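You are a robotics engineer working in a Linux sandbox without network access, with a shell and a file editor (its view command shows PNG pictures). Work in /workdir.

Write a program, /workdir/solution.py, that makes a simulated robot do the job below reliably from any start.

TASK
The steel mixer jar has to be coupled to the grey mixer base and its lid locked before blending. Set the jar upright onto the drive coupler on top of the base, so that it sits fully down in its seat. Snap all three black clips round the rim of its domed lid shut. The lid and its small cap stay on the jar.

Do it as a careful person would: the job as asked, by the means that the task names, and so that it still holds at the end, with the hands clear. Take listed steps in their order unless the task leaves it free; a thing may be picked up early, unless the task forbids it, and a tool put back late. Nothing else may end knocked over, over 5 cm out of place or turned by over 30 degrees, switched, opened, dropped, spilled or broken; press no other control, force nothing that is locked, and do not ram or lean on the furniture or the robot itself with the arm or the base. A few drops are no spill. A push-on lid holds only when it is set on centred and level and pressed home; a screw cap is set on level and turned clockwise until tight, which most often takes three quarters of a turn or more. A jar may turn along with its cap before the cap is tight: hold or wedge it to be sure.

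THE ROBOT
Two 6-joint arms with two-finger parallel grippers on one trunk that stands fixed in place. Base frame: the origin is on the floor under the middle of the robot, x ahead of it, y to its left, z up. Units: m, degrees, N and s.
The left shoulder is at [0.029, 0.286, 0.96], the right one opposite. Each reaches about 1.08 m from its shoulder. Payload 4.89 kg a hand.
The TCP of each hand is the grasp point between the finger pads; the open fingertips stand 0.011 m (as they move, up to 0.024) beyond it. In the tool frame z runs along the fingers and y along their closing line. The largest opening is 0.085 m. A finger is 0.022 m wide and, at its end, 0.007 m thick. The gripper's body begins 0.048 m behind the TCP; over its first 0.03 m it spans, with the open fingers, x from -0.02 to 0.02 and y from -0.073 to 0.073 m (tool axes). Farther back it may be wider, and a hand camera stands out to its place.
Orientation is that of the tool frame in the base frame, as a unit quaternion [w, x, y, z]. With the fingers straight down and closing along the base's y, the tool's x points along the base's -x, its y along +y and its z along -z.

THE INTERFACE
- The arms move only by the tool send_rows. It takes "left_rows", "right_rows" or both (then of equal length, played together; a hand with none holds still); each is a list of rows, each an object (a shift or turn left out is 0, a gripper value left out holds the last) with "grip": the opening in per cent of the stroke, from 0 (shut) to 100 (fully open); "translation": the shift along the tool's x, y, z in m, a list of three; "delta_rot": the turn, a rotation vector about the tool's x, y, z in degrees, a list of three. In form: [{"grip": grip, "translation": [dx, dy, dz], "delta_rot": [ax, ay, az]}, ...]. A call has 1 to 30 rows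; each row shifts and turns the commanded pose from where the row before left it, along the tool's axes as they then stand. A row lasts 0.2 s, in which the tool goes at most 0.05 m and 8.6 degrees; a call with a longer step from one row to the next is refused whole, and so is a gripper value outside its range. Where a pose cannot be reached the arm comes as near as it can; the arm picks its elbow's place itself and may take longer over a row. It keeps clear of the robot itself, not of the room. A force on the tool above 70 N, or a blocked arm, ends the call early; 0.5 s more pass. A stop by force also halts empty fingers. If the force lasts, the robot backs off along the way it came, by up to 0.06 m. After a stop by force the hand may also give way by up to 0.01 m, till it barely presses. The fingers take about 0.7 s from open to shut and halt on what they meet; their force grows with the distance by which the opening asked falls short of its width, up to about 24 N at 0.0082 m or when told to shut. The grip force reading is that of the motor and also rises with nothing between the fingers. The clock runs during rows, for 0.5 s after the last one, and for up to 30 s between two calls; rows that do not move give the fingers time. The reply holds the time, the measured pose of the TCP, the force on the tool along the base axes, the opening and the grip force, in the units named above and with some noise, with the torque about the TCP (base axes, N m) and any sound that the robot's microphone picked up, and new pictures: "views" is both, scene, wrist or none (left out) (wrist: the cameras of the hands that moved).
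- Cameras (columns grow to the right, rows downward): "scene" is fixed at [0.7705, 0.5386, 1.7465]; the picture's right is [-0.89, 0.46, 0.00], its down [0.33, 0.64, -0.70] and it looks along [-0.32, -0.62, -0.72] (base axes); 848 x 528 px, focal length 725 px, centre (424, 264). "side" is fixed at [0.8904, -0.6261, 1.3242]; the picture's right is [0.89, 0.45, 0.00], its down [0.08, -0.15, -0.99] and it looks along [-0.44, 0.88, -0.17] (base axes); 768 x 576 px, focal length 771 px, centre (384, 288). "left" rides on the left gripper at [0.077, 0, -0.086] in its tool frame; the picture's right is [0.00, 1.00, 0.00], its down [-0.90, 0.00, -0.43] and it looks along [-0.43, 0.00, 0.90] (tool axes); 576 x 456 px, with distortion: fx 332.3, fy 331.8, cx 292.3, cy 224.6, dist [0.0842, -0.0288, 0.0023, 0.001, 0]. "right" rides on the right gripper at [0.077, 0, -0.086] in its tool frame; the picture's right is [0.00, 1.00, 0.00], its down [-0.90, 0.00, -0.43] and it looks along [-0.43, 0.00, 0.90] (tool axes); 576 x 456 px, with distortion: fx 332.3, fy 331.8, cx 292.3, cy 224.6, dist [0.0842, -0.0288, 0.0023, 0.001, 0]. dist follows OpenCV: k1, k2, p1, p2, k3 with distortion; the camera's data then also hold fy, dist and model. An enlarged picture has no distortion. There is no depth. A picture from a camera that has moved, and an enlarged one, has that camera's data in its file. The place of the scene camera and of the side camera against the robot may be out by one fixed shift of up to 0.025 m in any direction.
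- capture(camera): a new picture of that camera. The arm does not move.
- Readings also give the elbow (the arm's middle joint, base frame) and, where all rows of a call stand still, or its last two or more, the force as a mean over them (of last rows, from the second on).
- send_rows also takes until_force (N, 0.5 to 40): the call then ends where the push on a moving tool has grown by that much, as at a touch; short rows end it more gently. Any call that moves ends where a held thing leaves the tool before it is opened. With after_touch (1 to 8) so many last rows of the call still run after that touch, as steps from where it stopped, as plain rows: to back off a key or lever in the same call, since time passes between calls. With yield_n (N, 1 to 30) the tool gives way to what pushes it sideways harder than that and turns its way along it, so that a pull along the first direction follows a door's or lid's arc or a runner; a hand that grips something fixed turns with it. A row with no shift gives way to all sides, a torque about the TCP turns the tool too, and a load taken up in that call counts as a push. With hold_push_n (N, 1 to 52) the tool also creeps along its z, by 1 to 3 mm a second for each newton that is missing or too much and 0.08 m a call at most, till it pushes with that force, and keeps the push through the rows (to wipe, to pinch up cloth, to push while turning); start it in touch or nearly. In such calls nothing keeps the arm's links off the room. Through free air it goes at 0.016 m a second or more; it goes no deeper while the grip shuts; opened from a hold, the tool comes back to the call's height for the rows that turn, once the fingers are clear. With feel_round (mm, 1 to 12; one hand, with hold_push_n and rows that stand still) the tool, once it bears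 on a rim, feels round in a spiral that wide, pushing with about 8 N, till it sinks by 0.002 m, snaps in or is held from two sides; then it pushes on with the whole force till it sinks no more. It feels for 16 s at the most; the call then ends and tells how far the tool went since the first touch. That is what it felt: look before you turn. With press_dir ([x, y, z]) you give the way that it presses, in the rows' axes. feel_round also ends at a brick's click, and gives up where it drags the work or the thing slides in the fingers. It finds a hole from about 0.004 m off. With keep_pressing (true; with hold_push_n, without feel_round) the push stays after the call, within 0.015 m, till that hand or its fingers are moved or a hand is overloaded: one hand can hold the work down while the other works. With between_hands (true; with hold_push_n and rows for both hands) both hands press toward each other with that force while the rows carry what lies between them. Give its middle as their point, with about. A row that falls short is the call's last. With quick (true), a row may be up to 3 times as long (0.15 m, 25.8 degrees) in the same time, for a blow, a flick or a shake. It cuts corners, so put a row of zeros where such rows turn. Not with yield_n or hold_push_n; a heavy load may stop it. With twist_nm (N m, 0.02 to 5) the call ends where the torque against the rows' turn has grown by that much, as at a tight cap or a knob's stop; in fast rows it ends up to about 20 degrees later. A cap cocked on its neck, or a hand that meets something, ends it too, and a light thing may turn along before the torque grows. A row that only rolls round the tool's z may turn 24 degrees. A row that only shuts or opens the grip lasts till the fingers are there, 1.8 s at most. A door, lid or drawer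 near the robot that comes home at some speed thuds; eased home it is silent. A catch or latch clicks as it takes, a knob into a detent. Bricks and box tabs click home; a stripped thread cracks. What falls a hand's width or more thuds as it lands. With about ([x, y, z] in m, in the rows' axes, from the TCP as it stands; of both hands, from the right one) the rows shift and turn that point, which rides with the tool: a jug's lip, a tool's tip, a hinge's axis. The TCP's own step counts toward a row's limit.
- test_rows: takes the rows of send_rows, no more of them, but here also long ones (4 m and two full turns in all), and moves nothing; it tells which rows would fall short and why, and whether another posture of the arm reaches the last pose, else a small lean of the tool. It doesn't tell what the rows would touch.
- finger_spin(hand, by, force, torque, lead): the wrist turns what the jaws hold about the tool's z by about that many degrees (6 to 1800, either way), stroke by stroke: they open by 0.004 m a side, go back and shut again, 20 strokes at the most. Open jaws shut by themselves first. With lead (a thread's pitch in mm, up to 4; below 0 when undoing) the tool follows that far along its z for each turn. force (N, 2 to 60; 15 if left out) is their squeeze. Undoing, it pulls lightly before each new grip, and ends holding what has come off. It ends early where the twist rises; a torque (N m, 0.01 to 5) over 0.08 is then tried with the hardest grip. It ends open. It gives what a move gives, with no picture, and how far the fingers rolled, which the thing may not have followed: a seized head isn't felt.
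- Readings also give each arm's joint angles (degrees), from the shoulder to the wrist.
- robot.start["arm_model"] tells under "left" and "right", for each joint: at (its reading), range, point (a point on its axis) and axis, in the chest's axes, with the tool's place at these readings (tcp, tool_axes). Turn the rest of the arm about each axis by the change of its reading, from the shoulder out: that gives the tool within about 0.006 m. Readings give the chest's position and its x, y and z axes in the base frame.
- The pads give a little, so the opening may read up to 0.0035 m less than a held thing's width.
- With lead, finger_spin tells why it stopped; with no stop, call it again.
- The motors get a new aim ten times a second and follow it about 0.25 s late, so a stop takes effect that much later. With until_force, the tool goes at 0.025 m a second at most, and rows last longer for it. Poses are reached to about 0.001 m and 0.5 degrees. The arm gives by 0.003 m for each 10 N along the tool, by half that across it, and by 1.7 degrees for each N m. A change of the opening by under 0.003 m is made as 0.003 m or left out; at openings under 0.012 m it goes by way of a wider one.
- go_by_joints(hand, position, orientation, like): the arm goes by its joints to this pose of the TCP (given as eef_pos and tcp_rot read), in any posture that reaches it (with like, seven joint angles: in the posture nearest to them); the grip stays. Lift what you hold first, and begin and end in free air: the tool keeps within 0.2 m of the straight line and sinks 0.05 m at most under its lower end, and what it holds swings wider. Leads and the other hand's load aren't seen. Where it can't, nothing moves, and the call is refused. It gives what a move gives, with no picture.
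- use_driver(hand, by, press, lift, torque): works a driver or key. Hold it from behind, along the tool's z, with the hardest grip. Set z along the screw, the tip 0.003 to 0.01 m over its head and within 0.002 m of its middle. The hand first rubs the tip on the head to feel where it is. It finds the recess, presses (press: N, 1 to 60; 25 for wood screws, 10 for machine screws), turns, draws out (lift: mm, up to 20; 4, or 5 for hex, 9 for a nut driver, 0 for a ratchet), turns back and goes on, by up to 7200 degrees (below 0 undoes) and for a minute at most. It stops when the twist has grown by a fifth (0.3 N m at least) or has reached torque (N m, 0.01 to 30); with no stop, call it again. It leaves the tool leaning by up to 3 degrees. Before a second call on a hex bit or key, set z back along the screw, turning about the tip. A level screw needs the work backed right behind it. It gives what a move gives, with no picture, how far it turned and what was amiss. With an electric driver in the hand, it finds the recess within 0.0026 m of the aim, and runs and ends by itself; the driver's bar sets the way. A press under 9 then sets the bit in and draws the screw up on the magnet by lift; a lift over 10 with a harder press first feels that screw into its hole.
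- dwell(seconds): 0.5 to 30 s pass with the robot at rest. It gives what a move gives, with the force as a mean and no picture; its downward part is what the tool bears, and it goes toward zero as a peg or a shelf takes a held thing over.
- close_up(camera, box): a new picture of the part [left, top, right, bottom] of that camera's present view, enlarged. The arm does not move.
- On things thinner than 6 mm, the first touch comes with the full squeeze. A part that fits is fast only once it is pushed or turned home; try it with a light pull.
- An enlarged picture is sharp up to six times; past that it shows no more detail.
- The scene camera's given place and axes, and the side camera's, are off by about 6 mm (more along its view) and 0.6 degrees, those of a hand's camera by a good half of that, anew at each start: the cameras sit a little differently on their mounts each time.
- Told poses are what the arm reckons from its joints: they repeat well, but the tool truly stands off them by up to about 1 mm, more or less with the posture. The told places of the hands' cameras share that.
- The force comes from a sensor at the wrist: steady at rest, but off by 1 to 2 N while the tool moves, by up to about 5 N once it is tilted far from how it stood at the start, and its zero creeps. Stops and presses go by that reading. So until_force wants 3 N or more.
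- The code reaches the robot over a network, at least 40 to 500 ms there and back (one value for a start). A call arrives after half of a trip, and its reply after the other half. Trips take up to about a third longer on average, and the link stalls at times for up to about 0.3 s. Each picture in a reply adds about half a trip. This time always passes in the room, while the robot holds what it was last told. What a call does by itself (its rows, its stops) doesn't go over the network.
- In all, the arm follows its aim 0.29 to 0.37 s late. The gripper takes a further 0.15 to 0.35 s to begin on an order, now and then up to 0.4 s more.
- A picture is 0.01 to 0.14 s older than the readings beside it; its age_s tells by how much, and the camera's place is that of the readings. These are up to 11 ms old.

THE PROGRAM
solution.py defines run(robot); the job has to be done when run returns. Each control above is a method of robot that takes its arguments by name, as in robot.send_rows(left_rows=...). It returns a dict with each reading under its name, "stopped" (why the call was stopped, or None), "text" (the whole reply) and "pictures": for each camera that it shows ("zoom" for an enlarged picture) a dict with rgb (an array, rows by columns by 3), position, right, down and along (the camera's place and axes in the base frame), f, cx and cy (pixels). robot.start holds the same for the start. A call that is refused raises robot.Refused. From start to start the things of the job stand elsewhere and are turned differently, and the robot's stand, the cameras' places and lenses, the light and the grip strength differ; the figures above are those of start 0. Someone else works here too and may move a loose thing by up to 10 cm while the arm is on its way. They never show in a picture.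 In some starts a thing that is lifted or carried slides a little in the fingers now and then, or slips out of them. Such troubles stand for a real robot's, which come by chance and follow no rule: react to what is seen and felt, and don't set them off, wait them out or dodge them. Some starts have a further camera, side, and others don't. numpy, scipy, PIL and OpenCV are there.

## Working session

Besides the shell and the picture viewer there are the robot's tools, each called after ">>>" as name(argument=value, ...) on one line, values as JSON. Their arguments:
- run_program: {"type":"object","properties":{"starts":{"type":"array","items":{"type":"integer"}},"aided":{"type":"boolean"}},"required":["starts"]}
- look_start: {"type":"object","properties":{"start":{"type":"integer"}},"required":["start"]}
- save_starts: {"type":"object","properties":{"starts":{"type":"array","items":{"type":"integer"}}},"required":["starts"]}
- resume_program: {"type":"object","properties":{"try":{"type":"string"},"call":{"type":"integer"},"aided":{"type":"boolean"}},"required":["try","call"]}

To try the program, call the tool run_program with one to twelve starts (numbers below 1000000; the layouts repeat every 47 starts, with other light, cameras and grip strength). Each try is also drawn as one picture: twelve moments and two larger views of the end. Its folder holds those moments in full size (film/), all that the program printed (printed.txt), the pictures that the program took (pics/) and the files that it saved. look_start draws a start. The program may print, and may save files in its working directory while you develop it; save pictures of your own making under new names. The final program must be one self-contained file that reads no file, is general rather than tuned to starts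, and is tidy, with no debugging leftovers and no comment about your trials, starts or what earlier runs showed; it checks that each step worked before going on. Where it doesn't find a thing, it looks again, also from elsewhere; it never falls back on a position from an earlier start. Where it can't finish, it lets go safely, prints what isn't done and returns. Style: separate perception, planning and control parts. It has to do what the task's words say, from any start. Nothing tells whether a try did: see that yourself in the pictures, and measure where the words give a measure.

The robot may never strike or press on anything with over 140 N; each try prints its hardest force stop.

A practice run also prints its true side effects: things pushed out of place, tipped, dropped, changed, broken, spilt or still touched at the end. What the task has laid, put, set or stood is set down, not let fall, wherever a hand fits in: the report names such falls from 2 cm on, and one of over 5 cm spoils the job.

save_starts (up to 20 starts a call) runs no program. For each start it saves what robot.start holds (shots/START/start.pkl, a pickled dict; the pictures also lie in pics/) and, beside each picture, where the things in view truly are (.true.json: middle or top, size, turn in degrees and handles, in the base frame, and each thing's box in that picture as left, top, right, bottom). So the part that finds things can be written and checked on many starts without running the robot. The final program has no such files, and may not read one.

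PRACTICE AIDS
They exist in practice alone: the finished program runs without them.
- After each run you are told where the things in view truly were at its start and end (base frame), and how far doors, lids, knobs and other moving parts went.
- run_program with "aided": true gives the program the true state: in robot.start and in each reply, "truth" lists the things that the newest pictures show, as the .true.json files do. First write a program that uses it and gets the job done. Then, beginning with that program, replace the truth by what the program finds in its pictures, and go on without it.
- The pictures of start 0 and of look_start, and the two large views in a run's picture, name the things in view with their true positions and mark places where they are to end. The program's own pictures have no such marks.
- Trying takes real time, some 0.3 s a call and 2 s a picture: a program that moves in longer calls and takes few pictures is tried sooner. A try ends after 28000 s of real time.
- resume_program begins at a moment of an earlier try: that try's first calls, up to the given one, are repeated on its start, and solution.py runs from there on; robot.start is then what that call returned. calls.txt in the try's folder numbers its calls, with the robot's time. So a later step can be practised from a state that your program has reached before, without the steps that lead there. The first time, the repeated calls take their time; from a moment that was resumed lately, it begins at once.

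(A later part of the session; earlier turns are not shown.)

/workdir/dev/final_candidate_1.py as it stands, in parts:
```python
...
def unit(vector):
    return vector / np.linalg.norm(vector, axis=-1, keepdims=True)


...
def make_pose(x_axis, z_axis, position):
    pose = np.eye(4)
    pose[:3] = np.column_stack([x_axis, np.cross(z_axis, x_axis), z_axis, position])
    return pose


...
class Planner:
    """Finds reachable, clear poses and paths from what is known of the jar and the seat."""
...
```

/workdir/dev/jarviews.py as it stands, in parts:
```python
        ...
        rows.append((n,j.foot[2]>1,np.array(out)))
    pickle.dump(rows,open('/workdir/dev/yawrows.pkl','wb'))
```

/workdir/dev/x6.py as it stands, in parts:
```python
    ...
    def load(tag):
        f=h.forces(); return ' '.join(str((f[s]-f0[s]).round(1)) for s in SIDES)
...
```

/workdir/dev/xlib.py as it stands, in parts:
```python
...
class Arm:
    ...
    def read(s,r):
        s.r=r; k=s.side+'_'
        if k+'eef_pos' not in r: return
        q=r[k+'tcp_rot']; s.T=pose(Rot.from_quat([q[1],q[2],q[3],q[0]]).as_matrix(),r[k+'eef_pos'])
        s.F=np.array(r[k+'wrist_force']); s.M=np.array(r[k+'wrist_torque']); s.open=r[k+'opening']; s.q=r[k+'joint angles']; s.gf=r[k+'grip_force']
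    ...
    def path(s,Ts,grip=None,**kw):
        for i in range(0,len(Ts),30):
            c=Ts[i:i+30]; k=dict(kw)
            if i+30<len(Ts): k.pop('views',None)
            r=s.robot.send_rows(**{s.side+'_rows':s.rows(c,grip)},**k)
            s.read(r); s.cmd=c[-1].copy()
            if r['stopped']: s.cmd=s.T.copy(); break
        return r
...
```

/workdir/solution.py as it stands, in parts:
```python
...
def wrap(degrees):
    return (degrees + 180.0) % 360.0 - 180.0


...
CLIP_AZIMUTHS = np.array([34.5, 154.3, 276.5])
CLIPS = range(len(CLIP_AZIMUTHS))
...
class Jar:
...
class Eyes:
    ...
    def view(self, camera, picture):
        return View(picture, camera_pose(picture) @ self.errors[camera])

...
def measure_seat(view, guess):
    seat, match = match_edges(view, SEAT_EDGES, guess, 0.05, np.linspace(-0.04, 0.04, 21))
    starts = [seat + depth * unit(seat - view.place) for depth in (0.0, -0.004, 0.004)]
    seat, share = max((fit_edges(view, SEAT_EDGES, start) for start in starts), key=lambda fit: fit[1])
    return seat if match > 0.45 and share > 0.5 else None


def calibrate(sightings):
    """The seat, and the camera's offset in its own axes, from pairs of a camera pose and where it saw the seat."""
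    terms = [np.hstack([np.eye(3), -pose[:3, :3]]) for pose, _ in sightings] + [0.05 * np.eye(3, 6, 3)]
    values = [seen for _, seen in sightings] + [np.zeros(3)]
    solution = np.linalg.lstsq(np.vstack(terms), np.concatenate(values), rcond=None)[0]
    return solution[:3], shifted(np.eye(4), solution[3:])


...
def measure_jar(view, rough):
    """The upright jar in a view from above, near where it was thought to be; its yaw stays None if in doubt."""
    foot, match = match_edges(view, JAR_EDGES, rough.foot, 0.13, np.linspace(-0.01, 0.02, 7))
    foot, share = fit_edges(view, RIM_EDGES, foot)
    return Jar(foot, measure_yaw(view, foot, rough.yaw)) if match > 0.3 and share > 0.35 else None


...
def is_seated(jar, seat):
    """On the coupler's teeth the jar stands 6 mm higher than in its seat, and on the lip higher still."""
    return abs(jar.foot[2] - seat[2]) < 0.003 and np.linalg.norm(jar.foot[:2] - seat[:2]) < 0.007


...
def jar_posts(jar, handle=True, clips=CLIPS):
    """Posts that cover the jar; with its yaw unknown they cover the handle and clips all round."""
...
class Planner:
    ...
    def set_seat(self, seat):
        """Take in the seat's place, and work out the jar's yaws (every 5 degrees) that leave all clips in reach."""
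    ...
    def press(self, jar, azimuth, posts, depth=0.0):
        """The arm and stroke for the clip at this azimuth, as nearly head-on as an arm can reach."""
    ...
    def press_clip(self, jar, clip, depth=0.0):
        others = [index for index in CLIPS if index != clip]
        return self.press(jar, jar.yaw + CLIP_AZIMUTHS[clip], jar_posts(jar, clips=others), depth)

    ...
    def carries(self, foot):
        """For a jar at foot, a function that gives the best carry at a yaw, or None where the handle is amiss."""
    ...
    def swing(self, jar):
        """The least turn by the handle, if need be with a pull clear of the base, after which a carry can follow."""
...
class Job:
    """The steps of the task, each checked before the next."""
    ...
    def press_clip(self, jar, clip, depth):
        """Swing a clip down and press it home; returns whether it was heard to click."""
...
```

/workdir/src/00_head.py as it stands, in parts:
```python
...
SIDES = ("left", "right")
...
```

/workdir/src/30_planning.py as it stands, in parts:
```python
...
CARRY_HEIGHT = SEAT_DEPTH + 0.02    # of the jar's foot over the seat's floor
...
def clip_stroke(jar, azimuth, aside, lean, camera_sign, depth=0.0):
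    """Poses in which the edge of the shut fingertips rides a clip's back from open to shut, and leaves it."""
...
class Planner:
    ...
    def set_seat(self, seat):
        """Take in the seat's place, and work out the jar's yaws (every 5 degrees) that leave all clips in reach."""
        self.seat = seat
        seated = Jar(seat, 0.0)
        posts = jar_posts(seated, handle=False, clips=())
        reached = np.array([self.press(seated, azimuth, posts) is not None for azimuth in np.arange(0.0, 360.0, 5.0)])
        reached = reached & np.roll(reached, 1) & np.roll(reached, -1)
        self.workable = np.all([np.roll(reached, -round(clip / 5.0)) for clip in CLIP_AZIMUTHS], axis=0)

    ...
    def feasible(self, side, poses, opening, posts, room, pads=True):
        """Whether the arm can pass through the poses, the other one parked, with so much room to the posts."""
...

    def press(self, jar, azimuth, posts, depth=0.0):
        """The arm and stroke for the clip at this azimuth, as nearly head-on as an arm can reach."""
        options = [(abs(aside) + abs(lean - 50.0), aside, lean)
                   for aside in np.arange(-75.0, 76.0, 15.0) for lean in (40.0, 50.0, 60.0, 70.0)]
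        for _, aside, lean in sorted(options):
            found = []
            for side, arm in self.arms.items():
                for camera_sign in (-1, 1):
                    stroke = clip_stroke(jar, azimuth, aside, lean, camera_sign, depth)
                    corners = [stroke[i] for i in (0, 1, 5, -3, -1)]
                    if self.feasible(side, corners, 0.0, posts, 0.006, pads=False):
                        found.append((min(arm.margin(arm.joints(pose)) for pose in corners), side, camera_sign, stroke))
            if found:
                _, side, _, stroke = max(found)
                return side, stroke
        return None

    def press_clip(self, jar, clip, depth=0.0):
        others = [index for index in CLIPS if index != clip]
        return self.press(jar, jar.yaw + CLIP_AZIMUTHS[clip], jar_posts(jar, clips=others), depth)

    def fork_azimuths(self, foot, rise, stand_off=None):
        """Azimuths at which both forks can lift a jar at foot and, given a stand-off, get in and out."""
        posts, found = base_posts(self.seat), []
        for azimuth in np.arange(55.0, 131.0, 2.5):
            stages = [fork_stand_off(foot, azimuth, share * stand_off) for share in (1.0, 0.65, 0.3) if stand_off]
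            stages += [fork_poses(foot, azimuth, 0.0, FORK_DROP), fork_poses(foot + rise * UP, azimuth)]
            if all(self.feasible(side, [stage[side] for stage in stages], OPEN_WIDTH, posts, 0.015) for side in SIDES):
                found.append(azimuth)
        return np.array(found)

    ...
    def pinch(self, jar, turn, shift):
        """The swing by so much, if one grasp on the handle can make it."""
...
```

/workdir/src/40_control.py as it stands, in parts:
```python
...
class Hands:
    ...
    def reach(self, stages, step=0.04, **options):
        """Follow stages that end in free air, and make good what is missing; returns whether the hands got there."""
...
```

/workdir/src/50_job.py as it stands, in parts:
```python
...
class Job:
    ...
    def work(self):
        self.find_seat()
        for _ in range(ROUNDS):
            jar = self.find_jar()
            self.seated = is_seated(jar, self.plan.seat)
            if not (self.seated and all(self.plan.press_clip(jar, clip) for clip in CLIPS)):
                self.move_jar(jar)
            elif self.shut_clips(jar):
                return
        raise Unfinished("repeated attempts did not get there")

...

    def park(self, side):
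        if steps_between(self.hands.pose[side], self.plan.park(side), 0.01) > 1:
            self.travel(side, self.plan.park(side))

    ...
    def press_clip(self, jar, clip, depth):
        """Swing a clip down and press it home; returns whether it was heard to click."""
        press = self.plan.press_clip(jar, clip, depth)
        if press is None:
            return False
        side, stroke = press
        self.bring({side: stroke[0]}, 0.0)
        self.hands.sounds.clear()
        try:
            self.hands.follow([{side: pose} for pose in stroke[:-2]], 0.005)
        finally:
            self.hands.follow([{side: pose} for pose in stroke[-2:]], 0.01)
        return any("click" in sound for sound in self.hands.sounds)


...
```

```bash
cd /workdir && cat dev/plan_test.py | head -30; cat > dev/t26.py <<'EOF'
import sys, json, pickle
sys.path.insert(0,'/workdir')
from solution import *
from PIL import Image
np.set_printoptions(precision=4, suppress=True, linewidth=170)
start=pickle.load(open('/workdir/shots/34/start.pkl','rb'))
class R: pass
r=R(); r.start=start
job=Job(r)
def pic(n):
    p=json.load(open(f'/workdir/runs/028_start34/pics/{n}.json')); p['rgb']=np.array(Image.open(f'/workdir/runs/028_start34/pics/{n}.png').convert('RGB')); return p
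s=[]; seat=np.array([0.7,0.15,1.08])
for n in ('005','008','010','014'):
    v=job.eyes.view('left',pic(n+'_zoom')); m=measure_seat(v,seat); print(m); s.append((v.pose,m))
seat,job.eyes.errors['left']=calibrate(s); print('seat',seat)
P=job.plan; P.set_seat(seat)
print('workable',[int(wrap(a)) for a in np.arange(0,360,5)[P.workable]])
for n,rough in (('017',Jar(np.array([0.425,0.139,0.9]))),('061',Jar(seat,-55.)),('097',Jar(seat,-55.))):
    v=job.eyes.view('left',pic(n+'_zoom')); j=measure_jar(v,rough); print(n,j.foot,wrap(j.yaw),is_seated(j,seat))
    P.jar=j
    print(' carry',P.carries(j.foot)(j.yaw))
    if n!='017':
        for c in CLIPS:
            p=P.press_clip(j,c); print('  clip',c,wrap(j.yaw+CLIP_AZIMUTHS[c]),p and p[0])
            print('     alone', P.press(j,j.yaw+CLIP_AZIMUTHS[c],jar_posts(j,handle=False,clips=())) is not None, 'handle', P.press(j,j.yaw+CLIP_AZIMUTHS[c],jar_posts(j,handle=True,clips=())) is not None,'clips', P.press(j,j.yaw+CLIP_AZIMUTHS[c],jar_posts(j,handle=False,clips=[i for i in CLIPS if i!=c])) is not None)
        print(' swing',P.swing(j))
EOF
python3 dev/t26.py
```

```text
import pickle,time,json,glob
exec(''.join(open(f).read() for f in sorted(glob.glob('/workdir/src/[0-3]*.py'))))
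np.set_printoptions(precision=1,suppress=True,linewidth=150)
d=pickle.load(open('/workdir/shots/0/start.pkl','rb'))
M=make_pose([0,1,0],unit(np.array([-0.4316,0,0.902])),[0.077,0,-0.086])
P=Planner(d,{'left':M,'right':M})
if __name__=='__main__':
    for s in SIDES:
        T=make_pose(unit(np.array([-1,0.3,0])),-UP,[0.5,0.1,1.3]); print(np.abs(P.arms[s].forward(P.arms[s].joints(T))[0]-T).max(), P.arms[s].joints(P.park(s)))
    for seat in ([0.8,0.2,1.08],[0.8,0.1,1.08],[0.7,0.1,1.08],[0.7,0.2,1.08]):
        P.seat=np.array(seat); t=time.time(); w=P.workable_yaws(); print(seat,'workable',(np.where(w)[0]*5).tolist(),time.time()-t)
        print('   puts',P.fork_azimuths(P.seat,CARRY_HEIGHT,0.01)[[0,-1]])
        for xy in ([seat[0]-0.34,0.2],[seat[0]-0.33,-0.25],[seat[0]-0.25,0.0],[seat[0]-0.17,seat[1]-0.1]):
            res=[]
            for yaw in range(0,360,20):
                jar=Jar(np.array([*xy,0.9]),float(yaw)); c=P.carry(jar,w)
                if c is None: res.append('X'); continue
                if c[0]==0: res.append('0'); continue
                sw=P.swing(jar,c[0]); res.append('%d%s'%(c[0],'!' if sw is None else sw[0][0]+('' if len(sw[1])==int(abs(c[0])/3)+2 else '~')))
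            print('   ',np.array(xy)*100,P.fork_azimuths(jar.foot,0.216,STAND_OFF)[::max(1,len(P.fork_azimuths(jar.foot,0.216,STAND_OFF))-1)],' '.join(res))
[0.7012 0.1483 1.0803]
[0.6996 0.1485 1.0811]
[0.6988 0.1496 1.0792]
[0.7009 0.1505 1.0814]
seat [0.7003 0.1494 1.0799]
workable [0, 5, 10, 15, 20, 25, 30, 35, 40, 45, 50, 55, 60, 110, 115, 120, 125, 130, 135, 140, 145, 150, 155, 160, 165, 170, 175, -180, -130, -125, -120, -115, -110, -105, -100, -95, -90, -85, -80, -75, -70, -65, -60, -10, -5]
017 [0.425  0.1388 0.8994] -50.0 False
 carry Carry(take=np.float64(80.0), put=np.float64(72.5), stand_off=0.15)
061 [0.7008 0.1489 1.0795] -57.5 True
 carry Carry(take=np.float64(72.5), put=np.float64(72.5), stand_off=0.01)
  clip 0 -23.0 None
     alone True handle False clips True
  clip 1 96.79999999999995 left
     alone True handle True clips True
  clip 2 -141.0 right
     alone True handle True clips True
 swing None
097 [0.6998 0.1481 1.0794] -57.0 True
 carry None
  clip 0 -22.5 None
     alone True handle False clips True
  clip 1 97.29999999999995 left
     alone True handle True clips True
  clip 2 -140.5 right
     alone True handle True clips True
 swing None
```

```bash
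cd /workdir && cat > dev/t27.py <<'EOF'
import sys
from plan_test import *
def runs(ok,step):
    out=[];n=len(ok)
    if ok.all(): return 'all'
    for i in range(n):
        if ok[i] and not ok[i-1]:
            j=i
            while ok[(j+1)%n]: j+=1
            out.append((float(wrap(i*step)),float(wrap(j*step))))
    return out
for x in eval(sys.argv[1]):
  for y in (0.1,0.15,0.2):
    seat=np.array([x,y,1.08]); t=time.time(); P.set_seat(seat); t1=time.time()-t
    t=time.time()
    ex=np.array([[P.press_clip(Jar(seat,yaw),c) is not None for c in CLIPS] for yaw in np.arange(0,360,2.5)])
    print((x,y),'t',round(t1,1),round(time.time()-t,1),'puts',P.fork_azimuths(seat,CARRY_HEIGHT,0.01)[[0,-1]])
    print('   table',runs(P.workable,5)); print('   exact',runs(ex.all(axis=1),2.5),flush=True)
EOF
cd dev; (python3 t27.py "(0.7,0.8)" > o1.txt &  python3 t27.py "(0.75,)" > o2.txt; wait); cat o1.txt o2.txt
```

```text
(0.7, 0.1) t 2.6 15.5 puts [ 72.5 117.5]
   table [(110.0, -180.0), (-130.0, -60.0), (-10.0, 60.0)]
   exact [(100.0, -170.0), (-137.5, -62.5), (-17.5, 67.5)]
(0.7, 0.15) t 2.6 16.5 puts [ 72.5 117.5]
   table [(110.0, -180.0), (-130.0, -60.0), (-10.0, 60.0)]
   exact [(102.5, -175.0), (-135.0, -65.0), (-15.0, 65.0)]
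(0.7, 0.2) t 2.7 16.8 puts [ 75.  117.5]
   table [(115.0, 175.0), (-125.0, -65.0), (-5.0, 55.0)]
   exact [(105.0, -177.5), (-132.5, -67.5), (-12.5, 60.0)]
(0.8, 0.1) t 3.2 18.9 puts [ 85.  107.5]
   table [(0.0, 45.0), (120.0, 165.0), (-120.0, -75.0)]
   exact [(112.5, 170.0), (-125.0, -80.0), (-5.0, 47.5)]
(0.8, 0.15) t 3.3 19.3 puts [ 87.5 105. ]
   table [(0.0, 40.0), (120.0, 160.0), (-120.0, -80.0)]
   exact [(115.0, 165.0), (-122.5, -82.5), (-2.5, 42.5)]
(0.8, 0.2) t 3.3 19.5 puts [ 90.  102.5]
   table [(5.0, 35.0), (125.0, 155.0), (-115.0, -85.0)]
   exact [(115.0, 160.0), (-122.5, -87.5), (-2.5, 40.0)]
(0.75, 0.1) t 2.8 16.5 puts [ 80.  112.5]
   table [(115.0, 175.0), (-125.0, -65.0), (-5.0, 55.0)]
   exact [(107.5, -180.0), (-130.0, -70.0), (-12.5, 57.5)]
(0.75, 0.15) t 2.8 17.3 puts [ 80.  112.5]
   table [(115.0, 170.0), (-125.0, -70.0), (-5.0, 50.0)]
   exact [(107.5, 177.5), (-130.0, -72.5), (-10.0, 55.0)]
(0.75, 0.2) t 2.9 17.8 puts [ 82.5 110. ]
   table [(0.0, 45.0), (120.0, 165.0), (-120.0, -75.0)]
   exact [(110.0, 172.5), (-127.5, -77.5), (-7.5, 50.0)]
```

```bash
cd /workdir && python3 - <<'EOF'
import re
p='src/30_planning.py'; s=open(p).read()
old=s[s.index("        self.seat = seat\n        seated = Jar(seat, 0.0)"):s.index("    def park(self, side):")]
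new='''        self.seat = seat
        reached = np.array([self.clips_in_reach(Jar(seat, yaw)) for yaw in np.arange(0.0, 360.0, 5.0)])
        self.workable = reached & np.roll(reached, 1) & np.roll(reached, -1)

'''
s=s.replace(old,new)
s=s.replace('''    def press(self, jar, azimuth, posts, depth=0.0):
        """The arm and stroke for the clip at this azimuth, as nearly head-on as an arm can reach."""
''','''    def press(self, jar, clip, depth=0.0):
        """The arm and stroke for a clip, as nearly head-on as an arm can reach past the handle and the other clips."""
        azimuth = jar.yaw + CLIP_AZIMUTHS[clip]
        posts = jar_posts(jar, clips=[other for other in CLIPS if other != clip])
''')
old=s[s.index("    def press_clip(self, jar, clip, depth=0.0):"):s.index("    def fork_azimuths(")]
s=s.replace(old,'''    def clips_in_reach(self, jar):
        return all(self.press(jar, clip) for clip in CLIPS)

''')
open(p,'w').write(s)
p='src/50_job.py'; s=open(p).read()
s=s.replace("all(self.plan.press_clip(jar, clip) for clip in CLIPS)","self.plan.clips_in_reach(jar)").replace("self.plan.press_clip(jar, clip, depth)","self.plan.press(jar, clip, depth)")
open(p,'w').write(s)
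EOF
grep -n "press" src/*.py | cut -c1-150; ls runs | tail -70 | tr '\n' ' '; for d in runs/026_*; do echo $d; cut -c1-700 $d/printed.txt; done
```

```text
src/30_planning.py:313:    def press(self, jar, clip, depth=0.0):
src/30_planning.py:333:        return all(self.press(jar, clip) for clip in CLIPS)
src/50_job.py:213:            shut |= {clip for clip in CLIPS if clip not in shut and self.press_clip(jar, clip, 0.0015 * attempt)}
src/50_job.py:223:    def press_clip(self, jar, clip, depth):
src/50_job.py:224:        """Swing a clip down and press it home; returns whether it was heard to click."""
src/50_job.py:225:        press = self.plan.press(jar, clip, depth)
src/50_job.py:226:        if press is None:
src/50_job.py:228:        side, stroke = press
014_start6 015_start0 015_start3 015_start5 015_start7 015_start8 015_start9 016_start10 016_start11 016_start12 016_start13 017_start14 017_start15 017_start16 017_start17 017_start18 017_start19 018_start20 018_start21 018_start22 018_start23 018_start24 018_start25 018_start26 018_start27 018_start28 018_start29 019_start22 019_start23 019_start24 019_start25 019_start28 019_start29 020_start23 021_start23 022_start23 023_start23 023_start24 023_start25 023_start28 024_start20 024_start22 024_start24 024_start25 024_start27 024_start29 025_start21 025_start22 025_start24 025_start25 025_start26 026_start14105 026_start23507 026_start24 026_start29 026_start47009 026_start4701 026_start94011 026_start9403 027_start20 027_start22 027_start24 027_start7 027_start9 028_start30 028_start31 028_start32 028_start33 028_start34 028_start35 runs/026_start14105
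spot_seat 0.62; spot_jar [ 466.6 -246.6  900. ] None; calibrate [ 799.7  150.2 1080.5]; measure_jar 0.65 [ 470.7 -239.4  899.7] -75.5; turn_jar right 65; measure_jar 0.64 [ 472.3 -235.8  900. ] -11.5; take_up 87.5 True 9.0; missed -131; missed 12; CURVE 8.5:-0.0 7.0:0.8 5.5:1.0; ratchet ; CURVE 8.5:-0.1 7.0:0.0 5.5:0.0 4.0:-0.0 2.5:-0.0 1.0:0.6 -0.5:1.0; let_in True [-0.5  1.5]; measure_jar 0.69 [ 798.8  149.7 1080. ] 6.0; measure_jar 0.65 [ 798.4  150.  1080.2] 6.5; open_clips set(); 
runs/026_start23507
spot_seat 0.73; spot_jar [ 493.5 -144.1  900. ] None; measure_seat NONE; calibrate [ 799.5  200.3 1079.4]; measure_jar 0.66 [ 486.8 -136.6  898.9] 107.5; turn_jar left 40; measure_jar 0.69 [ 485.4 -137.9  898.8] 146.0; take_up 85.0 True 9.9; CURVE 8.5:-0.0 7.0:-0.0 5.5:-0.1 4.0:-0.0 2.5:0.1 1.0:0.9; let_in True [0. 0.]; measure_jar 0.69 [ 799.1  198.5 1079.3] 155.5; measure_jar 0.70 [ 798.8  199.5 1079.1] 154.5; open_clips set(); 
runs/026_start24
spot_seat 0.71; spot_jar [439.5  34.4 900. ] None; calibrate [ 700.2  100.2 1082.1]; measure_jar 0.65 [428.1  32.  900.8] 27.0; take_up 95.0 True 10.8; CURVE 8.5:0.0 7.0:0.1 5.5:0.0 4.0:-0.0 2.5:0.1 1.0:0.1 -0.5:0.7 -2.0:0.8; let_in True [0. 0.]; measure_jar 0.69 [ 700.5   98.5 1081.2] 26.5; measure_jar 0.66 [ 699.7   99.  1081.5] 26.5; open_clips set(); 
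runs/026_start29
spot_seat 0.65; spot_jar [439.6 -61.1 900. ] None; calibrate [ 750.1  150.9 1079.9]; measure_jar 0.66 [445.4 -63.4 899.7] 60.0; turn_jar left -20; measure_jar 0.65 [446.8 -64.3 899.6] 41.5; take_up 102.5 True 10.4; CURVE 8.5:0.0 7.0:-0.0 5.5:0.0 4.0:0.0 2.5:0.0 1.0:0.7 -0.5:0.9; let_in True [0. 0.]; measure_jar 0.70 [ 750.7  150.  1079.9] 36.5; measure_jar 0.71 [ 750.   151.6 1079.4] 36.5; open_clips set(); 
runs/026_start47009
spot_seat 0.56; spot_jar [465.8  22.  900. ] None; calibrate [ 750.4  149.8 1080.2]; measure_jar 0.64 [465.6  41.  899.7] -93.0; turn_jar right 80; measure_jar 0.65 [466.6  42.9 899.8] -14.5; take_up 90.0 True 10.3; CURVE 8.5:0.9; ratchet ; CURVE 8.5:0.0 7.0:-0.0 5.5:0.0 4.0:0.0 2.5:0.0 1.0:0.7 -0.5:0.9; let_in True [0. 0.]; measure_jar 0.63 [ 750.4  148.3 1079.8] -0.5; measure_jar 0.60 [ 750.5  149.7 1079.8] 0.0; open_clips set(); 
runs/026_start4701
spot_seat 0.70; spot_jar [420.3 -94.6 900. ] None; calibrate [ 699.5  149.5 1080.5]; measure_jar 0.67 [406.1 -91.2 900.2] -159.5; take_up 112.5 True 9.4; CURVE 8.5:0.2 7.0:0.9; ratchet ; CURVE 8.5:-0.0 7.0:0.0 5.5:-0.0 4.0:-0.1 2.5:-0.0 1.0:0.7 -0.5:0.9; let_in True [0. 0.]; measure_jar 0.68 [ 700.9  148.6 1080.6] -172.0; take_up 102.5 True 9.8; CURVE 8.5:-0.0 7.0:-0.0 5.5:-0.0 4.0:-0.0 2.5:0.0 1.0:0.7 -0.5:0.9; let_in True [0. 0.]; measure_jar 0.68 [ 700.4  150.8 1080.1] -179.5; measure_jar 0.66 [ 699.9  149.6 1080. ] -179.5; open_clips set(); 
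runs/026_start94011
spot_seat 0.69; spot_jar [ 421.2 -172.   900. ] None; calibrate [ 700.3  150.8 1081. ]; measure_jar 0.62 [ 439.5 -178.7  900.4] 113.5; turn_jar left 40; measure_jar 0.73 [ 438.5 -180.3  900.5] 151.5; take_up 90.0 True 10.5; CURVE 8.5:0.0 7.0:0.0 5.5:-0.0 4.0:0.0 2.5:0.0 1.0:0.6 -0.5:0.9; let_in True [0. 0.]; measure_jar 0.66 [ 699.6  150.3 1080.5] 157.0; measure_jar 0.65 [ 699.1  151.8 1080.8] 157.0; open_clips set(); 
runs/026_start9403
spot_seat 0.69; spot_jar [380.  136.8 900. ] None; calibrate [ 700.   148.2 1079. ]; measure_jar 0.67 [360.9 140.8 897.4] 11.5; take_up 92.5 True 9.7; CURVE 8.5:-0.0 7.0:0.0 5.5:0.0 4.0:0.0 2.5:0.7 1.0:1.0; let_in True [0. 0.]; measure_jar 0.68 [ 702.8  148.1 1078.1] 14.0; measure_jar 0.64 [ 702.6  148.  1078. ] 14.0; open_clips set(); 
```

```bash
cd /workdir && cat > dev/t28.py <<'EOF'
import sys,re,glob,pickle
sys.path.insert(0,'/workdir/dev')
from final_candidate_1 import *
d=pickle.load(open('/workdir/shots/0/start.pkl','rb'))
M=make_pose([0,1,0],unit(np.array([-0.4316,0,0.902])),[0.077,0,-0.086])
P=Planner(d,{'left':M,'right':M})
for f in sorted(glob.glob('/workdir/runs/01[678]_*/printed.txt')+glob.glob('/workdir/runs/02[3-7]_*/printed.txt'))[int(sys.argv[1])::2]:
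    items=open(f).read().replace('\n',' ').split('; '); jar=None; pend=None; seat=None
    for it in items:
        it=it.strip()
        num=lambda s:[float(x) for x in re.findall(r'-?\d+\.?\d*',s)]
        if it.startswith('calibrate'): seat=np.array(num(it))/1000; P.set_seat(seat)
        elif it.startswith('measure_jar') and 'None' not in it:
            v=num(it); jar=Jar(np.array(v[1:4])/1000,v[4])
            if pend and pend['ok']:
                print(f.split('/')[-2],'take',pend['take'],'put',pend['put'],'ratchets',pend['r'],'misses',pend['m'],'plan %.1f got %.1f dev %.1f'%(wrap(pend['yaw']),jar.yaw,wrap(jar.yaw-pend['yaw'])),'' if pend['same'] else 'TAKE DIFFERS',flush=True)
            pend=None
        elif it.startswith('take_up') and jar and seat is not None:
            c=P.carries(jar.foot)(jar.yaw)
            if c: pend=dict(take=c.take,put=c.put,yaw=jar.yaw+c.put-c.take,r=0,m=0,ok=False,same=abs(num(it)[0]-c.take)<0.1)
        elif pend and it.startswith('ratchet'): pend['r']+=1
        elif pend and it.startswith('missed'): pend['m']+=1
        elif pend and it.startswith('let_in True'): pend['ok']=True
EOF
cd dev; (python3 t28.py 0 > o1.txt & python3 t28.py 1 > o2.txt; wait); sort o1.txt o2.txt
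```

```text
017_start14 take 90.0 put 95.0 ratchets 0 misses 1 plan 156.0 got 155.5 dev -0.5 
017_start15 take 102.5 put 95.0 ratchets 0 misses 0 plan -177.5 got -177.5 dev 0.0 
017_start16 take 87.5 put 95.0 ratchets 0 misses 1 plan 156.0 got 155.5 dev -0.5 
017_start17 take 107.5 put 97.5 ratchets 0 misses 0 plan 35.5 got 35.5 dev 0.0 
017_start18 take 85.0 put 95.0 ratchets 0 misses 0 plan 156.5 got 156.5 dev 0.0 
017_start19 take 92.5 put 97.5 ratchets 1 misses 0 plan -7.0 got -6.0 dev 1.0 
018_start20 take 85.0 put 97.5 ratchets 0 misses 0 plan -5.5 got -6.0 dev -0.5 
018_start21 take 105.0 put 95.0 ratchets 0 misses 0 plan 161.5 got 162.0 dev 0.5 
018_start22 take 92.5 put 95.0 ratchets 0 misses 1 plan 10.5 got 9.5 dev -1.0 
018_start23 take 105.0 put 97.5 ratchets 0 misses 0 plan 37.0 got 37.0 dev 0.0 
018_start24 take 95.0 put 95.0 ratchets 0 misses 0 plan 27.0 got 26.5 dev -0.5 
018_start25 take 107.5 put 85.0 ratchets 0 misses 1 plan 165.0 got 164.5 dev -0.5 
018_start26 take 95.0 put 95.0 ratchets 0 misses 1 plan 162.5 got 162.0 dev -0.5 
018_start27 take 102.5 put 95.0 ratchets 0 misses 1 plan 161.0 got 161.0 dev 0.0 
018_start28 take 105.0 put 97.5 ratchets 0 misses 0 plan 37.0 got 37.0 dev 0.0 
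018_start29 take 102.5 put 97.5 ratchets 0 misses 0 plan 36.0 got 36.0 dev 0.0 
023_start23 take 100.0 put 97.5 ratchets 0 misses 0 plan 37.5 got 37.5 dev 0.0 
023_start24 take 95.0 put 95.0 ratchets 0 misses 1 plan 26.5 got 25.5 dev -1.0 
023_start28 take 105.0 put 97.5 ratchets 0 misses 0 plan 37.0 got 37.5 dev 0.5 
024_start20 take 85.0 put 97.5 ratchets 1 misses 0 plan -5.5 got -2.0 dev 3.5 
024_start22 take 92.5 put 95.0 ratchets 0 misses 0 plan 10.5 got 10.0 dev -0.5 
024_start22 take 95.0 put 95.0 ratchets 0 misses 0 plan 10.0 got 25.0 dev 15.0 TAKE DIFFERS
024_start25 take 110.0 put 95.0 ratchets 0 misses 2 plan 165.5 got 165.5 dev 0.0 
024_start27 take 102.5 put 95.0 ratchets 0 misses 0 plan 161.0 got 161.5 dev 0.5 
025_start21 take 105.0 put 95.0 ratchets 0 misses 0 plan 161.5 got 161.5 dev 0.0 
025_start22 take 92.5 put 95.0 ratchets 0 misses 0 plan 10.0 got 9.0 dev -1.0 
025_start24 take 95.0 put 95.0 ratchets 0 misses 0 plan 25.5 got 25.0 dev -0.5 
025_start25 take 110.0 put 95.0 ratchets 0 misses 1 plan 165.0 got 165.0 dev 0.0 
025_start26 take 95.0 put 95.0 ratchets 0 misses 3 plan 162.0 got 161.5 dev -0.5 
026_start14105 take 87.5 put 97.5 ratchets 1 misses 2 plan -1.5 got 6.0 dev 7.5 
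026_start23507 take 85.0 put 95.0 ratchets 0 misses 0 plan 156.0 got 155.5 dev -0.5 
026_start24 take 95.0 put 95.0 ratchets 0 misses 0 plan 27.0 got 26.5 dev -0.5 
026_start29 take 102.5 put 97.5 ratchets 0 misses 0 plan 36.5 got 36.5 dev 0.0 
026_start47009 take 90.0 put 97.5 ratchets 1 misses 0 plan -7.0 got -0.5 dev 6.5 
026_start4701 take 102.5 put 95.0 ratchets 0 misses 0 plan -179.5 got -179.5 dev 0.0 
026_start4701 take 112.5 put 92.5 ratchets 1 misses 0 plan -179.5 got -172.0 dev 7.5 
026_start94011 take 90.0 put 95.0 ratchets 0 misses 0 plan 156.5 got 157.0 dev 0.5 
026_start9403 take 92.5 put 95.0 ratchets 0 misses 0 plan 14.0 got 14.0 dev 0.0 
027_start20 take 85.0 put 97.5 ratchets 0 misses 0 plan -5.5 got -7.0 dev -1.5 
027_start22 take 92.5 put 95.0 ratchets 6 misses 0 plan 10.5 got 47.0 dev 36.5 
027_start24 take 95.0 put 95.0 ratchets 0 misses 1 plan 27.0 got 26.5 dev -0.5 
027_start7 take 85.0 put 95.0 ratchets 0 misses 0 plan 156.0 got 156.0 dev 0.0 
027_start9 take 85.0 put 97.5 ratchets 0 misses 0 plan -6.0 got -6.5 dev -0.5 
027_start9 take 95.0 put 95.0 ratchets 0 misses 0 plan -6.5 got -7.0 dev -0.5 
```

```bash
cd /workdir && cat > dev/t29.py <<'EOF'
import sys
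from plan_test import *
for x,y in eval(sys.argv[1]):
    seat=np.array([x,y,1.08]); t=time.time(); P.jar=None; P.set_seat(seat); print((x,y),round(time.time()-t,1),[int(wrap(a)) for a in np.arange(0,360,5)[P.workable & ~(np.roll(P.workable,1)&np.roll(P.workable,-1))]])
    c=P.carries(seat); out=[]
    for yaw in np.r_[np.arange(-35,75,2.5),np.arange(125,205,2.5)]:
        jar=Jar(seat,yaw); P.jar=jar
        if P.clips_in_reach(jar): continue
        r='C' if c(yaw) else '-'
        r+=''.join(s if P.pinch(jar,t,np.zeros(3)) else '' for s,t in (('<',-15.),('>',15.)))
        out.append('%g:%s'%(yaw,r))
    print('   ',' '.join(out),flush=True)
EOF
cd dev; (python3 t29.py "((0.8,0.2),(0.8,0.1),(0.7,0.1))" > o1.txt &  python3 t29.py "((0.75,0.2),(0.8,0.15),(0.7,0.2))" > o2.txt; wait); cat o1.txt o2.txt; cat faults.py table.py f1.py
```

```text
(0.8, 0.2) 9.1 [5, 35, 120, 155, -115, -95]
    -35:- -32.5:- -30:- -27.5:- -25:- -22.5:- -20:- -17.5:- -15:- -12.5:- -10:- -7.5:C -5:C 42.5:C 45:- 47.5:- 50:- 52.5:- 55:- 57.5:- 60:- 62.5:- 65:- 67.5:- 70:- 72.5:- 162.5:C<> 165:C<> 167.5:C<> 170:-<> 172.5:-<> 175:-<> 177.5:-<> 180:-<> 182.5:-<> 185:-<> 187.5:-<> 190:-<> 192.5:-<> 195:-<> 197.5:-<> 200:-<> 202.5:-<>
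(0.8, 0.1) 8.9 [0, 40, 120, 165, -120, -85]
    -35:- -32.5:- -30:- -27.5:- -25:C -22.5:C -20:C -17.5:C -15:C -12.5:C -10:C -7.5:C 50:- 52.5:- 55:- 57.5:- 60:- 62.5:- 65:- 67.5:- 70:- 72.5:- 172.5:C<> 175:C<> 177.5:C<> 180:C<> 182.5:C<> 185:C<> 187.5:C<> 190:-<> 192.5:-<> 195:-<> 197.5:-<> 200:-<> 202.5:-<>
(0.7, 0.1) 7.5 [60, 105, -175, -130, -70, -10]
    -35:C -32.5:C -30:C -27.5:C -25:C -22.5:C -20:C 70:- 72.5:- 192.5:C<> 195:C<> 197.5:C<> 200:C<> 202.5:C<>
(0.75, 0.2) 8.5 [0, 45, 115, 165, -120, -85]
    -35:- -32.5:- -30:- -27.5:C -25:C -22.5:C -20:C -17.5:C -15:C -12.5:C -10:C 52.5:- 55:- 57.5:- 60:- 62.5:- 65:- 67.5:- 70:- 72.5:- 175:C<> 177.5:C<> 180:C<> 182.5:C<> 185:C<> 187.5:C<> 190:C<> 192.5:-<> 195:-<> 197.5:-<> 200:-<> 202.5:-<>
(0.8, 0.15) 9.0 [5, 35, 120, 160, -115, -90]
    -35:- -32.5:- -30:- -27.5:- -25:- -22.5:- -20:- -17.5:- -15:- -12.5:C -10:C -7.5:C -5:C 45:C 47.5:- 50:- 52.5:- 55:- 57.5:- 60:- 62.5:- 65:- 67.5:- 70:- 72.5:- 167.5:C<> 170:C<> 172.5:C<> 175:C<> 177.5:C<> 180:C<> 182.5:-<> 185:-<> 187.5:-<> 190:-<> 192.5:-<> 195:-<> 197.5:-<> 200:-<> 202.5:-<>
(0.7, 0.2) 7.9 [55, 110, 175, -125, -75, -5]
    -35:- -32.5:- -30:C -27.5:C -25:C -22.5:C -20:C -17.5:C -15:C 62.5:- 65:- 67.5:- 70:- 72.5:- 185:C<> 187.5:C<> 190:C<> 192.5:C<> 195:C<> 197.5:C<> 200:C<> 202.5:-<>

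def _arm(fault):
    print('FAULT',fault,end='; ')
    kind=fault[0]
    if kind=='jar':      # the n-th good measurement is off by a shift
        _,n,dx,dy=fault; f=Job.find_jar; c=[0]
        def g(s):
            j=f(s); c[0]+=1
            if c[0]==n:
                j=s.plan.jar=Jar(j.foot+[dx,dy,0],j.yaw); print('BIASED',end='; ')
            return j
        Job.find_jar=g
    if kind=='seat':
        _,dx,dy=fault; f=Forks.let_in; c=[0]
        def g(s,seat,*tw):
            c[0]+=1
            return f(s,seat+([dx,dy,0] if c[0]==1 else 0),*tw)
        Forks.let_in=g
    if kind=='click':
        f=Job.press_clip; c=[0]
        def g(s,jar,clip,depth):
            c[0]+=1
            return f(s,jar,clip,fault[1] if c[0] in (1,3) else depth)
        Job.press_clip=g
    if kind=='skip':
        f=Job.press_clip; c=[0]
        def g(s,jar,clip,depth):
            c[0]+=1
            return c[0]==1 if c[0] in (1,3) else f(s,jar,clip,depth)
        Job.press_clip=g
    if kind=='teeth':
        globals()['PAST_TEETH']=fault[1]
    if kind=='views':
        f=measure_seat; c=[0]
        def g(*a):
            c[0]+=1
            return None if c[0] in fault[1] else f(*a)
        globals()['measure_seat']=g
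    if kind=='nojar':
        globals()['spot_jar']=lambda *a:None
    if kind=='noscene':
        f=Job.surveys
        def g(s):
            it=f(s); next(it); next(it); yield from it
        Job.surveys=g
    if kind=='lip':      # leave the jar standing on the lip
        f=Forks.let_in; c=[0]
        def g(s,seat,*tw):
            c[0]+=1
            if c[0]>1: return f(s,seat,*tw)
            spot=seat+[fault[1],fault[2],0]
            s.move(spot+ABOVE_LIP*UP,step=0.005); s.move(spot+(SEAT_DEPTH-FORK_DROP)*UP,step=0.002); return True
        Forks.let_in=g
    if kind=='yaw':      # the first carry ends at a yaw that is then deemed unworkable
        f=Job.carry_jar; c=[0]
        def g(s,jar,carry):
            f(s,jar,carry); c[0]+=1
            if c[0]==1:
                y=s.plan.jar.yaw; s.plan.workable[np.abs(wrap(np.arange(0,360,5.)-y))<fault[1]]=False
                fp=s.plan.press_clip
                s.plan.press_clip=lambda jar,clip,depth=0.0: None if abs(wrap(jar.yaw-y))<fault[1]-5 else fp(jar,clip,depth)
        Job.carry_jar=g
_run2=run
def run(robot):
    p=np.concatenate([robot.start['left_eef_pos'],robot.start['right_eef_pos']])
    k=min(TABLE,key=lambda k:np.linalg.norm(p-TABLE[k]))
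    if k in FAULTS: _arm(FAULTS[k])
    _run2(robot)

TABLE={0: [0.3172, 0.2234, 1.3318, 0.3733, -0.1062, 1.32], 1: [0.3672, 0.1257, 1.3101, 0.3163, -0.2256, 1.358], 2: [0.4768, 0.4157, 1.2695, 0.3858, -0.0383, 1.2703], 3: [0.3271, 0.3438, 1.3223, 0.3833, -0.2818, 1.3214], 4: [0.3673, 0.1247, 1.2701, 0.4241, -0.2122, 1.2691], 5: [0.3872, 0.0122, 1.2699, 0.4274, -0.3634, 1.2946], 6: [0.3762, 0.0952, 1.3167, 0.4685, -0.3079, 1.2689], 7: [0.3754, 0.0988, 1.3351, 0.3751, -0.2904, 1.3645], 8: [0.3804, 0.0762, 1.2701, 0.3536, -0.1595, 1.3437], 9: [0.3371, 0.1907, 1.3449, 0.3678, -0.1231, 1.2937], 10: [0.3856, 0.0448, 1.2701, 0.309, -0.3594, 1.3682], 11: [0.3873, 0.0256, 1.2695, 0.3596, -0.3089, 1.3087], 12: [0.3403, 0.1864, 1.3455, 0.3792, -0.0825, 1.3199], 13: [0.3878, -0.0026, 1.2702, 0.4247, -0.3659, 1.2988], 14: [0.4117, 0.2354, 1.2924, 0.3854, -0.0453, 1.2701], 15: [0.3839, 0.0564, 1.2701, 0.3863, -0.2747, 1.2981], 16: [0.3584, 0.3115, 1.3432, 0.3871, -0.0184, 1.2699], 17: [0.4485, 0.3366, 1.2704, 0.3827, -0.0637, 1.2697], 18: [0.3674, 0.4233, 1.303, 0.3853, -0.0432, 1.2911], 19: [0.4158, 0.2288, 1.27, 0.3666, -0.1266, 1.27], 20: [0.3727, 0.1092, 1.2701, 0.3615, -0.1409, 1.3239], 21: [0.3855, 0.0438, 1.27, 0.3221, -0.3479, 1.3642], 22: [0.3335, 0.1982, 1.3129, 0.3731, -0.1064, 1.3093], 23: [0.3568, 0.1531, 1.2697, 0.4129, -0.2331, 1.2698], 24: [0.3233, 0.2141, 1.3108, 0.3557, -0.156, 1.3019], 25: [0.4121, 0.2346, 1.2704, 0.4292, -0.2025, 1.2695], 26: [0.3694, 0.1188, 1.2694, 0.4181, -0.2239, 1.2705], 27: [0.4181, 0.2238, 1.2697, 0.3502, -0.1676, 1.3318], 28: [0.379, 0.0837, 1.3208, 0.3265, -0.2086, 1.3114], 29: [0.3595, 0.1473, 1.2697, 0.354, -0.1593, 1.3196]}

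FAULTS={20:('teeth',0.0095),9:('teeth',0.0095),5:('teeth',0.0095),22:('teeth',-0.001),7:('views',(2,3,4)),24:('views',(1,3))}
trace(Forks,'lower',lambda a,r:'%.1f'%r[0])
```

```bash
cd /workdir && cat > dev/t30.py <<'EOF'
import sys
from plan_test import *
from t27 import runs
def press(jar,clip,asides,leans):
    azimuth = jar.yaw + CLIP_AZIMUTHS[clip]
    posts = jar_posts(jar, clips=[o for o in CLIPS if o != clip])
    for _,aside,lean in sorted((abs(a)+abs(l-50),a,l) for a in asides for l in leans):
        for side in SIDES:
            for cs in (-1,1):
                st=clip_stroke(jar,azimuth,aside,lean,cs)
                if P.feasible(side,[st[i] for i in (0,1,5,-3,-1)],0.0,posts,0.006,pads=False): return side,aside,lean
x,y=eval(sys.argv[1]); seat=np.array([x,y,1.08]); P.set_seat(seat)
for yaw in np.r_[np.arange(-30,75,5.),np.arange(140,205,5.)]:
    print(yaw,[press(Jar(seat,yaw),c,np.arange(-105,106,15.),(40.,50.,60.,70.)) for c in CLIPS],flush=True)
EOF
cd dev; sed -i 's/^for x in eval(sys.argv\[1\]):/for x in (eval(sys.argv[1]) if __name__=="__main__" else ()):/' t27.py; (python3 t30.py "(0.8,0.2)" > o1.txt &  python3 t30.py "(0.7,0.15)" > o2.txt; wait); sed 's/np.float64//g' o1.txt; sed 's/np.float64//g' o2.txt
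```

```text
-30.0 [None, ('left', (0.0), 50.0), ('right', (0.0), 50.0)]
-25.0 [None, ('left', (0.0), 50.0), ('right', (0.0), 50.0)]
-20.0 [None, ('left', (0.0), 50.0), ('right', (0.0), 50.0)]
-15.0 [('left', (90.0), 70.0), ('left', (0.0), 50.0), ('right', (0.0), 50.0)]
-10.0 [('left', (90.0), 60.0), ('left', (0.0), 50.0), ('right', (0.0), 60.0)]
-5.0 [('left', (90.0), 60.0), ('left', (0.0), 50.0), ('right', (0.0), 70.0)]
0.0 [('left', (90.0), 50.0), ('left', (0.0), 50.0), ('right', (-15.0), 60.0)]
5.0 [('left', (75.0), 60.0), ('left', (0.0), 50.0), ('right', (-15.0), 70.0)]
10.0 [('left', (75.0), 50.0), ('left', (0.0), 50.0), ('right', (-30.0), 70.0)]
15.0 [('left', (60.0), 60.0), ('left', (0.0), 50.0), ('right', (-45.0), 60.0)]
20.0 [('left', (60.0), 50.0), ('left', (0.0), 50.0), ('right', (-45.0), 70.0)]
25.0 [('left', (60.0), 50.0), ('left', (0.0), 50.0), ('right', (-60.0), 60.0)]
30.0 [('left', (45.0), 60.0), ('left', (0.0), 50.0), ('right', (-60.0), 70.0)]
35.0 [('left', (45.0), 50.0), ('left', (0.0), 50.0), ('right', (-75.0), 70.0)]
40.0 [('left', (30.0), 60.0), ('left', (0.0), 50.0), ('right', (-75.0), 70.0)]
45.0 [('left', (30.0), 50.0), ('left', (0.0), 50.0), ('right', (-90.0), 70.0)]
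50.0 [('left', (30.0), 50.0), ('left', (0.0), 50.0), None]
55.0 [('left', (15.0), 50.0), ('left', (0.0), 50.0), None]
60.0 [('left', (15.0), 50.0), ('left', (0.0), 50.0), None]
65.0 [('left', (0.0), 50.0), ('left', (0.0), 50.0), None]
70.0 [('left', (0.0), 50.0), ('left', (0.0), 50.0), None]
140.0 [('left', (0.0), 50.0), ('right', (-45.0), 60.0), ('left', (60.0), 50.0)]
145.0 [('left', (0.0), 50.0), ('right', (-45.0), 70.0), ('left', (45.0), 60.0)]
150.0 [('left', (0.0), 50.0), ('right', (-60.0), 70.0), ('left', (45.0), 50.0)]
155.0 [('left', (0.0), 50.0), ('right', (-75.0), 60.0), ('left', (45.0), 50.0)]
160.0 [('left', (0.0), 50.0), ('right', (-75.0), 70.0), ('left', (30.0), 50.0)]
165.0 [('left', (0.0), 50.0), ('right', (-90.0), 70.0), ('left', (30.0), 50.0)]
170.0 [('left', (0.0), 50.0), None, ('left', (15.0), 60.0)]
175.0 [('left', (0.0), 50.0), None, ('left', (15.0), 50.0)]
180.0 [('left', (0.0), 50.0), None, ('left', (0.0), 60.0)]
185.0 [('left', (0.0), 50.0), None, ('left', (0.0), 50.0)]
190.0 [('left', (0.0), 50.0), None, ('left', (0.0), 50.0)]
195.0 [('left', (0.0), 50.0), None, ('left', (0.0), 50.0)]
200.0 [('left', (0.0), 50.0), None, ('left', (0.0), 50.0)]
-30.0 [('left', (90.0), 70.0), ('left', (0.0), 50.0), ('right', (0.0), 50.0)]
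-25.0 [('left', (90.0), 60.0), ('left', (0.0), 50.0), ('right', (0.0), 50.0)]
-20.0 [('left', (90.0), 50.0), ('left', (0.0), 50.0), ('right', (0.0), 50.0)]
-15.0 [('left', (90.0), 50.0), ('left', (0.0), 50.0), ('right', (0.0), 50.0)]
-10.0 [('left', (75.0), 60.0), ('left', (0.0), 50.0), ('right', (0.0), 50.0)]
-5.0 [('left', (75.0), 50.0), ('left', (0.0), 50.0), ('right', (0.0), 50.0)]
0.0 [('left', (60.0), 60.0), ('left', (0.0), 50.0), ('right', (0.0), 50.0)]
5.0 [('left', (60.0), 50.0), ('left', (0.0), 50.0), ('right', (0.0), 60.0)]
10.0 [('left', (60.0), 50.0), ('left', (0.0), 50.0), ('right', (-15.0), 50.0)]
15.0 [('left', (45.0), 60.0), ('left', (0.0), 50.0), ('right', (-15.0), 60.0)]
20.0 [('left', (45.0), 50.0), ('left', (0.0), 50.0), ('right', (-30.0), 50.0)]
25.0 [('left', (45.0), 50.0), ('left', (0.0), 50.0), ('right', (-30.0), 60.0)]
30.0 [('left', (30.0), 50.0), ('left', (0.0), 50.0), ('right', (-45.0), 50.0)]
35.0 [('left', (30.0), 50.0), ('left', (0.0), 50.0), ('right', (-45.0), 60.0)]
40.0 [('left', (15.0), 50.0), ('left', (0.0), 50.0), ('right', (-60.0), 50.0)]
45.0 [('left', (15.0), 50.0), ('left', (0.0), 50.0), ('right', (-60.0), 60.0)]
50.0 [('left', (0.0), 50.0), ('left', (0.0), 50.0), ('right', (-75.0), 50.0)]
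55.0 [('left', (0.0), 50.0), ('left', (0.0), 50.0), ('right', (-75.0), 60.0)]
60.0 [('left', (0.0), 50.0), ('left', (0.0), 50.0), ('right', (-75.0), 70.0)]
65.0 [('left', (0.0), 50.0), ('left', (0.0), 50.0), ('right', (-75.0), 70.0)]
70.0 [('left', (0.0), 50.0), ('left', (0.0), 50.0), ('right', (-90.0), 70.0)]
140.0 [('left', (0.0), 50.0), ('right', (-30.0), 50.0), ('left', (45.0), 50.0)]
145.0 [('left', (0.0), 50.0), ('right', (-30.0), 60.0), ('left', (30.0), 50.0)]
150.0 [('left', (0.0), 50.0), ('right', (-45.0), 50.0), ('left', (30.0), 50.0)]
155.0 [('left', (0.0), 50.0), ('right', (-45.0), 60.0), ('left', (30.0), 50.0)]
160.0 [('left', (0.0), 50.0), ('right', (-60.0), 50.0), ('left', (15.0), 50.0)]
165.0 [('left', (0.0), 50.0), ('right', (-60.0), 60.0), ('left', (15.0), 50.0)]
170.0 [('left', (0.0), 50.0), ('right', (-60.0), 60.0), ('left', (0.0), 50.0)]
175.0 [('left', (0.0), 50.0), ('right', (-60.0), 70.0), ('left', (0.0), 50.0)]
180.0 [('left', (0.0), 50.0), ('right', (-75.0), 60.0), ('left', (0.0), 50.0)]
185.0 [('left', (0.0), 50.0), ('right', (-75.0), 70.0), ('left', (0.0), 50.0)]
190.0 [('left', (0.0), 50.0), ('right', (-90.0), 60.0), ('left', (0.0), 50.0)]
195.0 [('left', (0.0), 50.0), ('right', (-90.0), 70.0), ('left', (0.0), 50.0)]
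200.0 [('left', (0.0), 50.0), None, ('left', (0.0), 50.0)]
```

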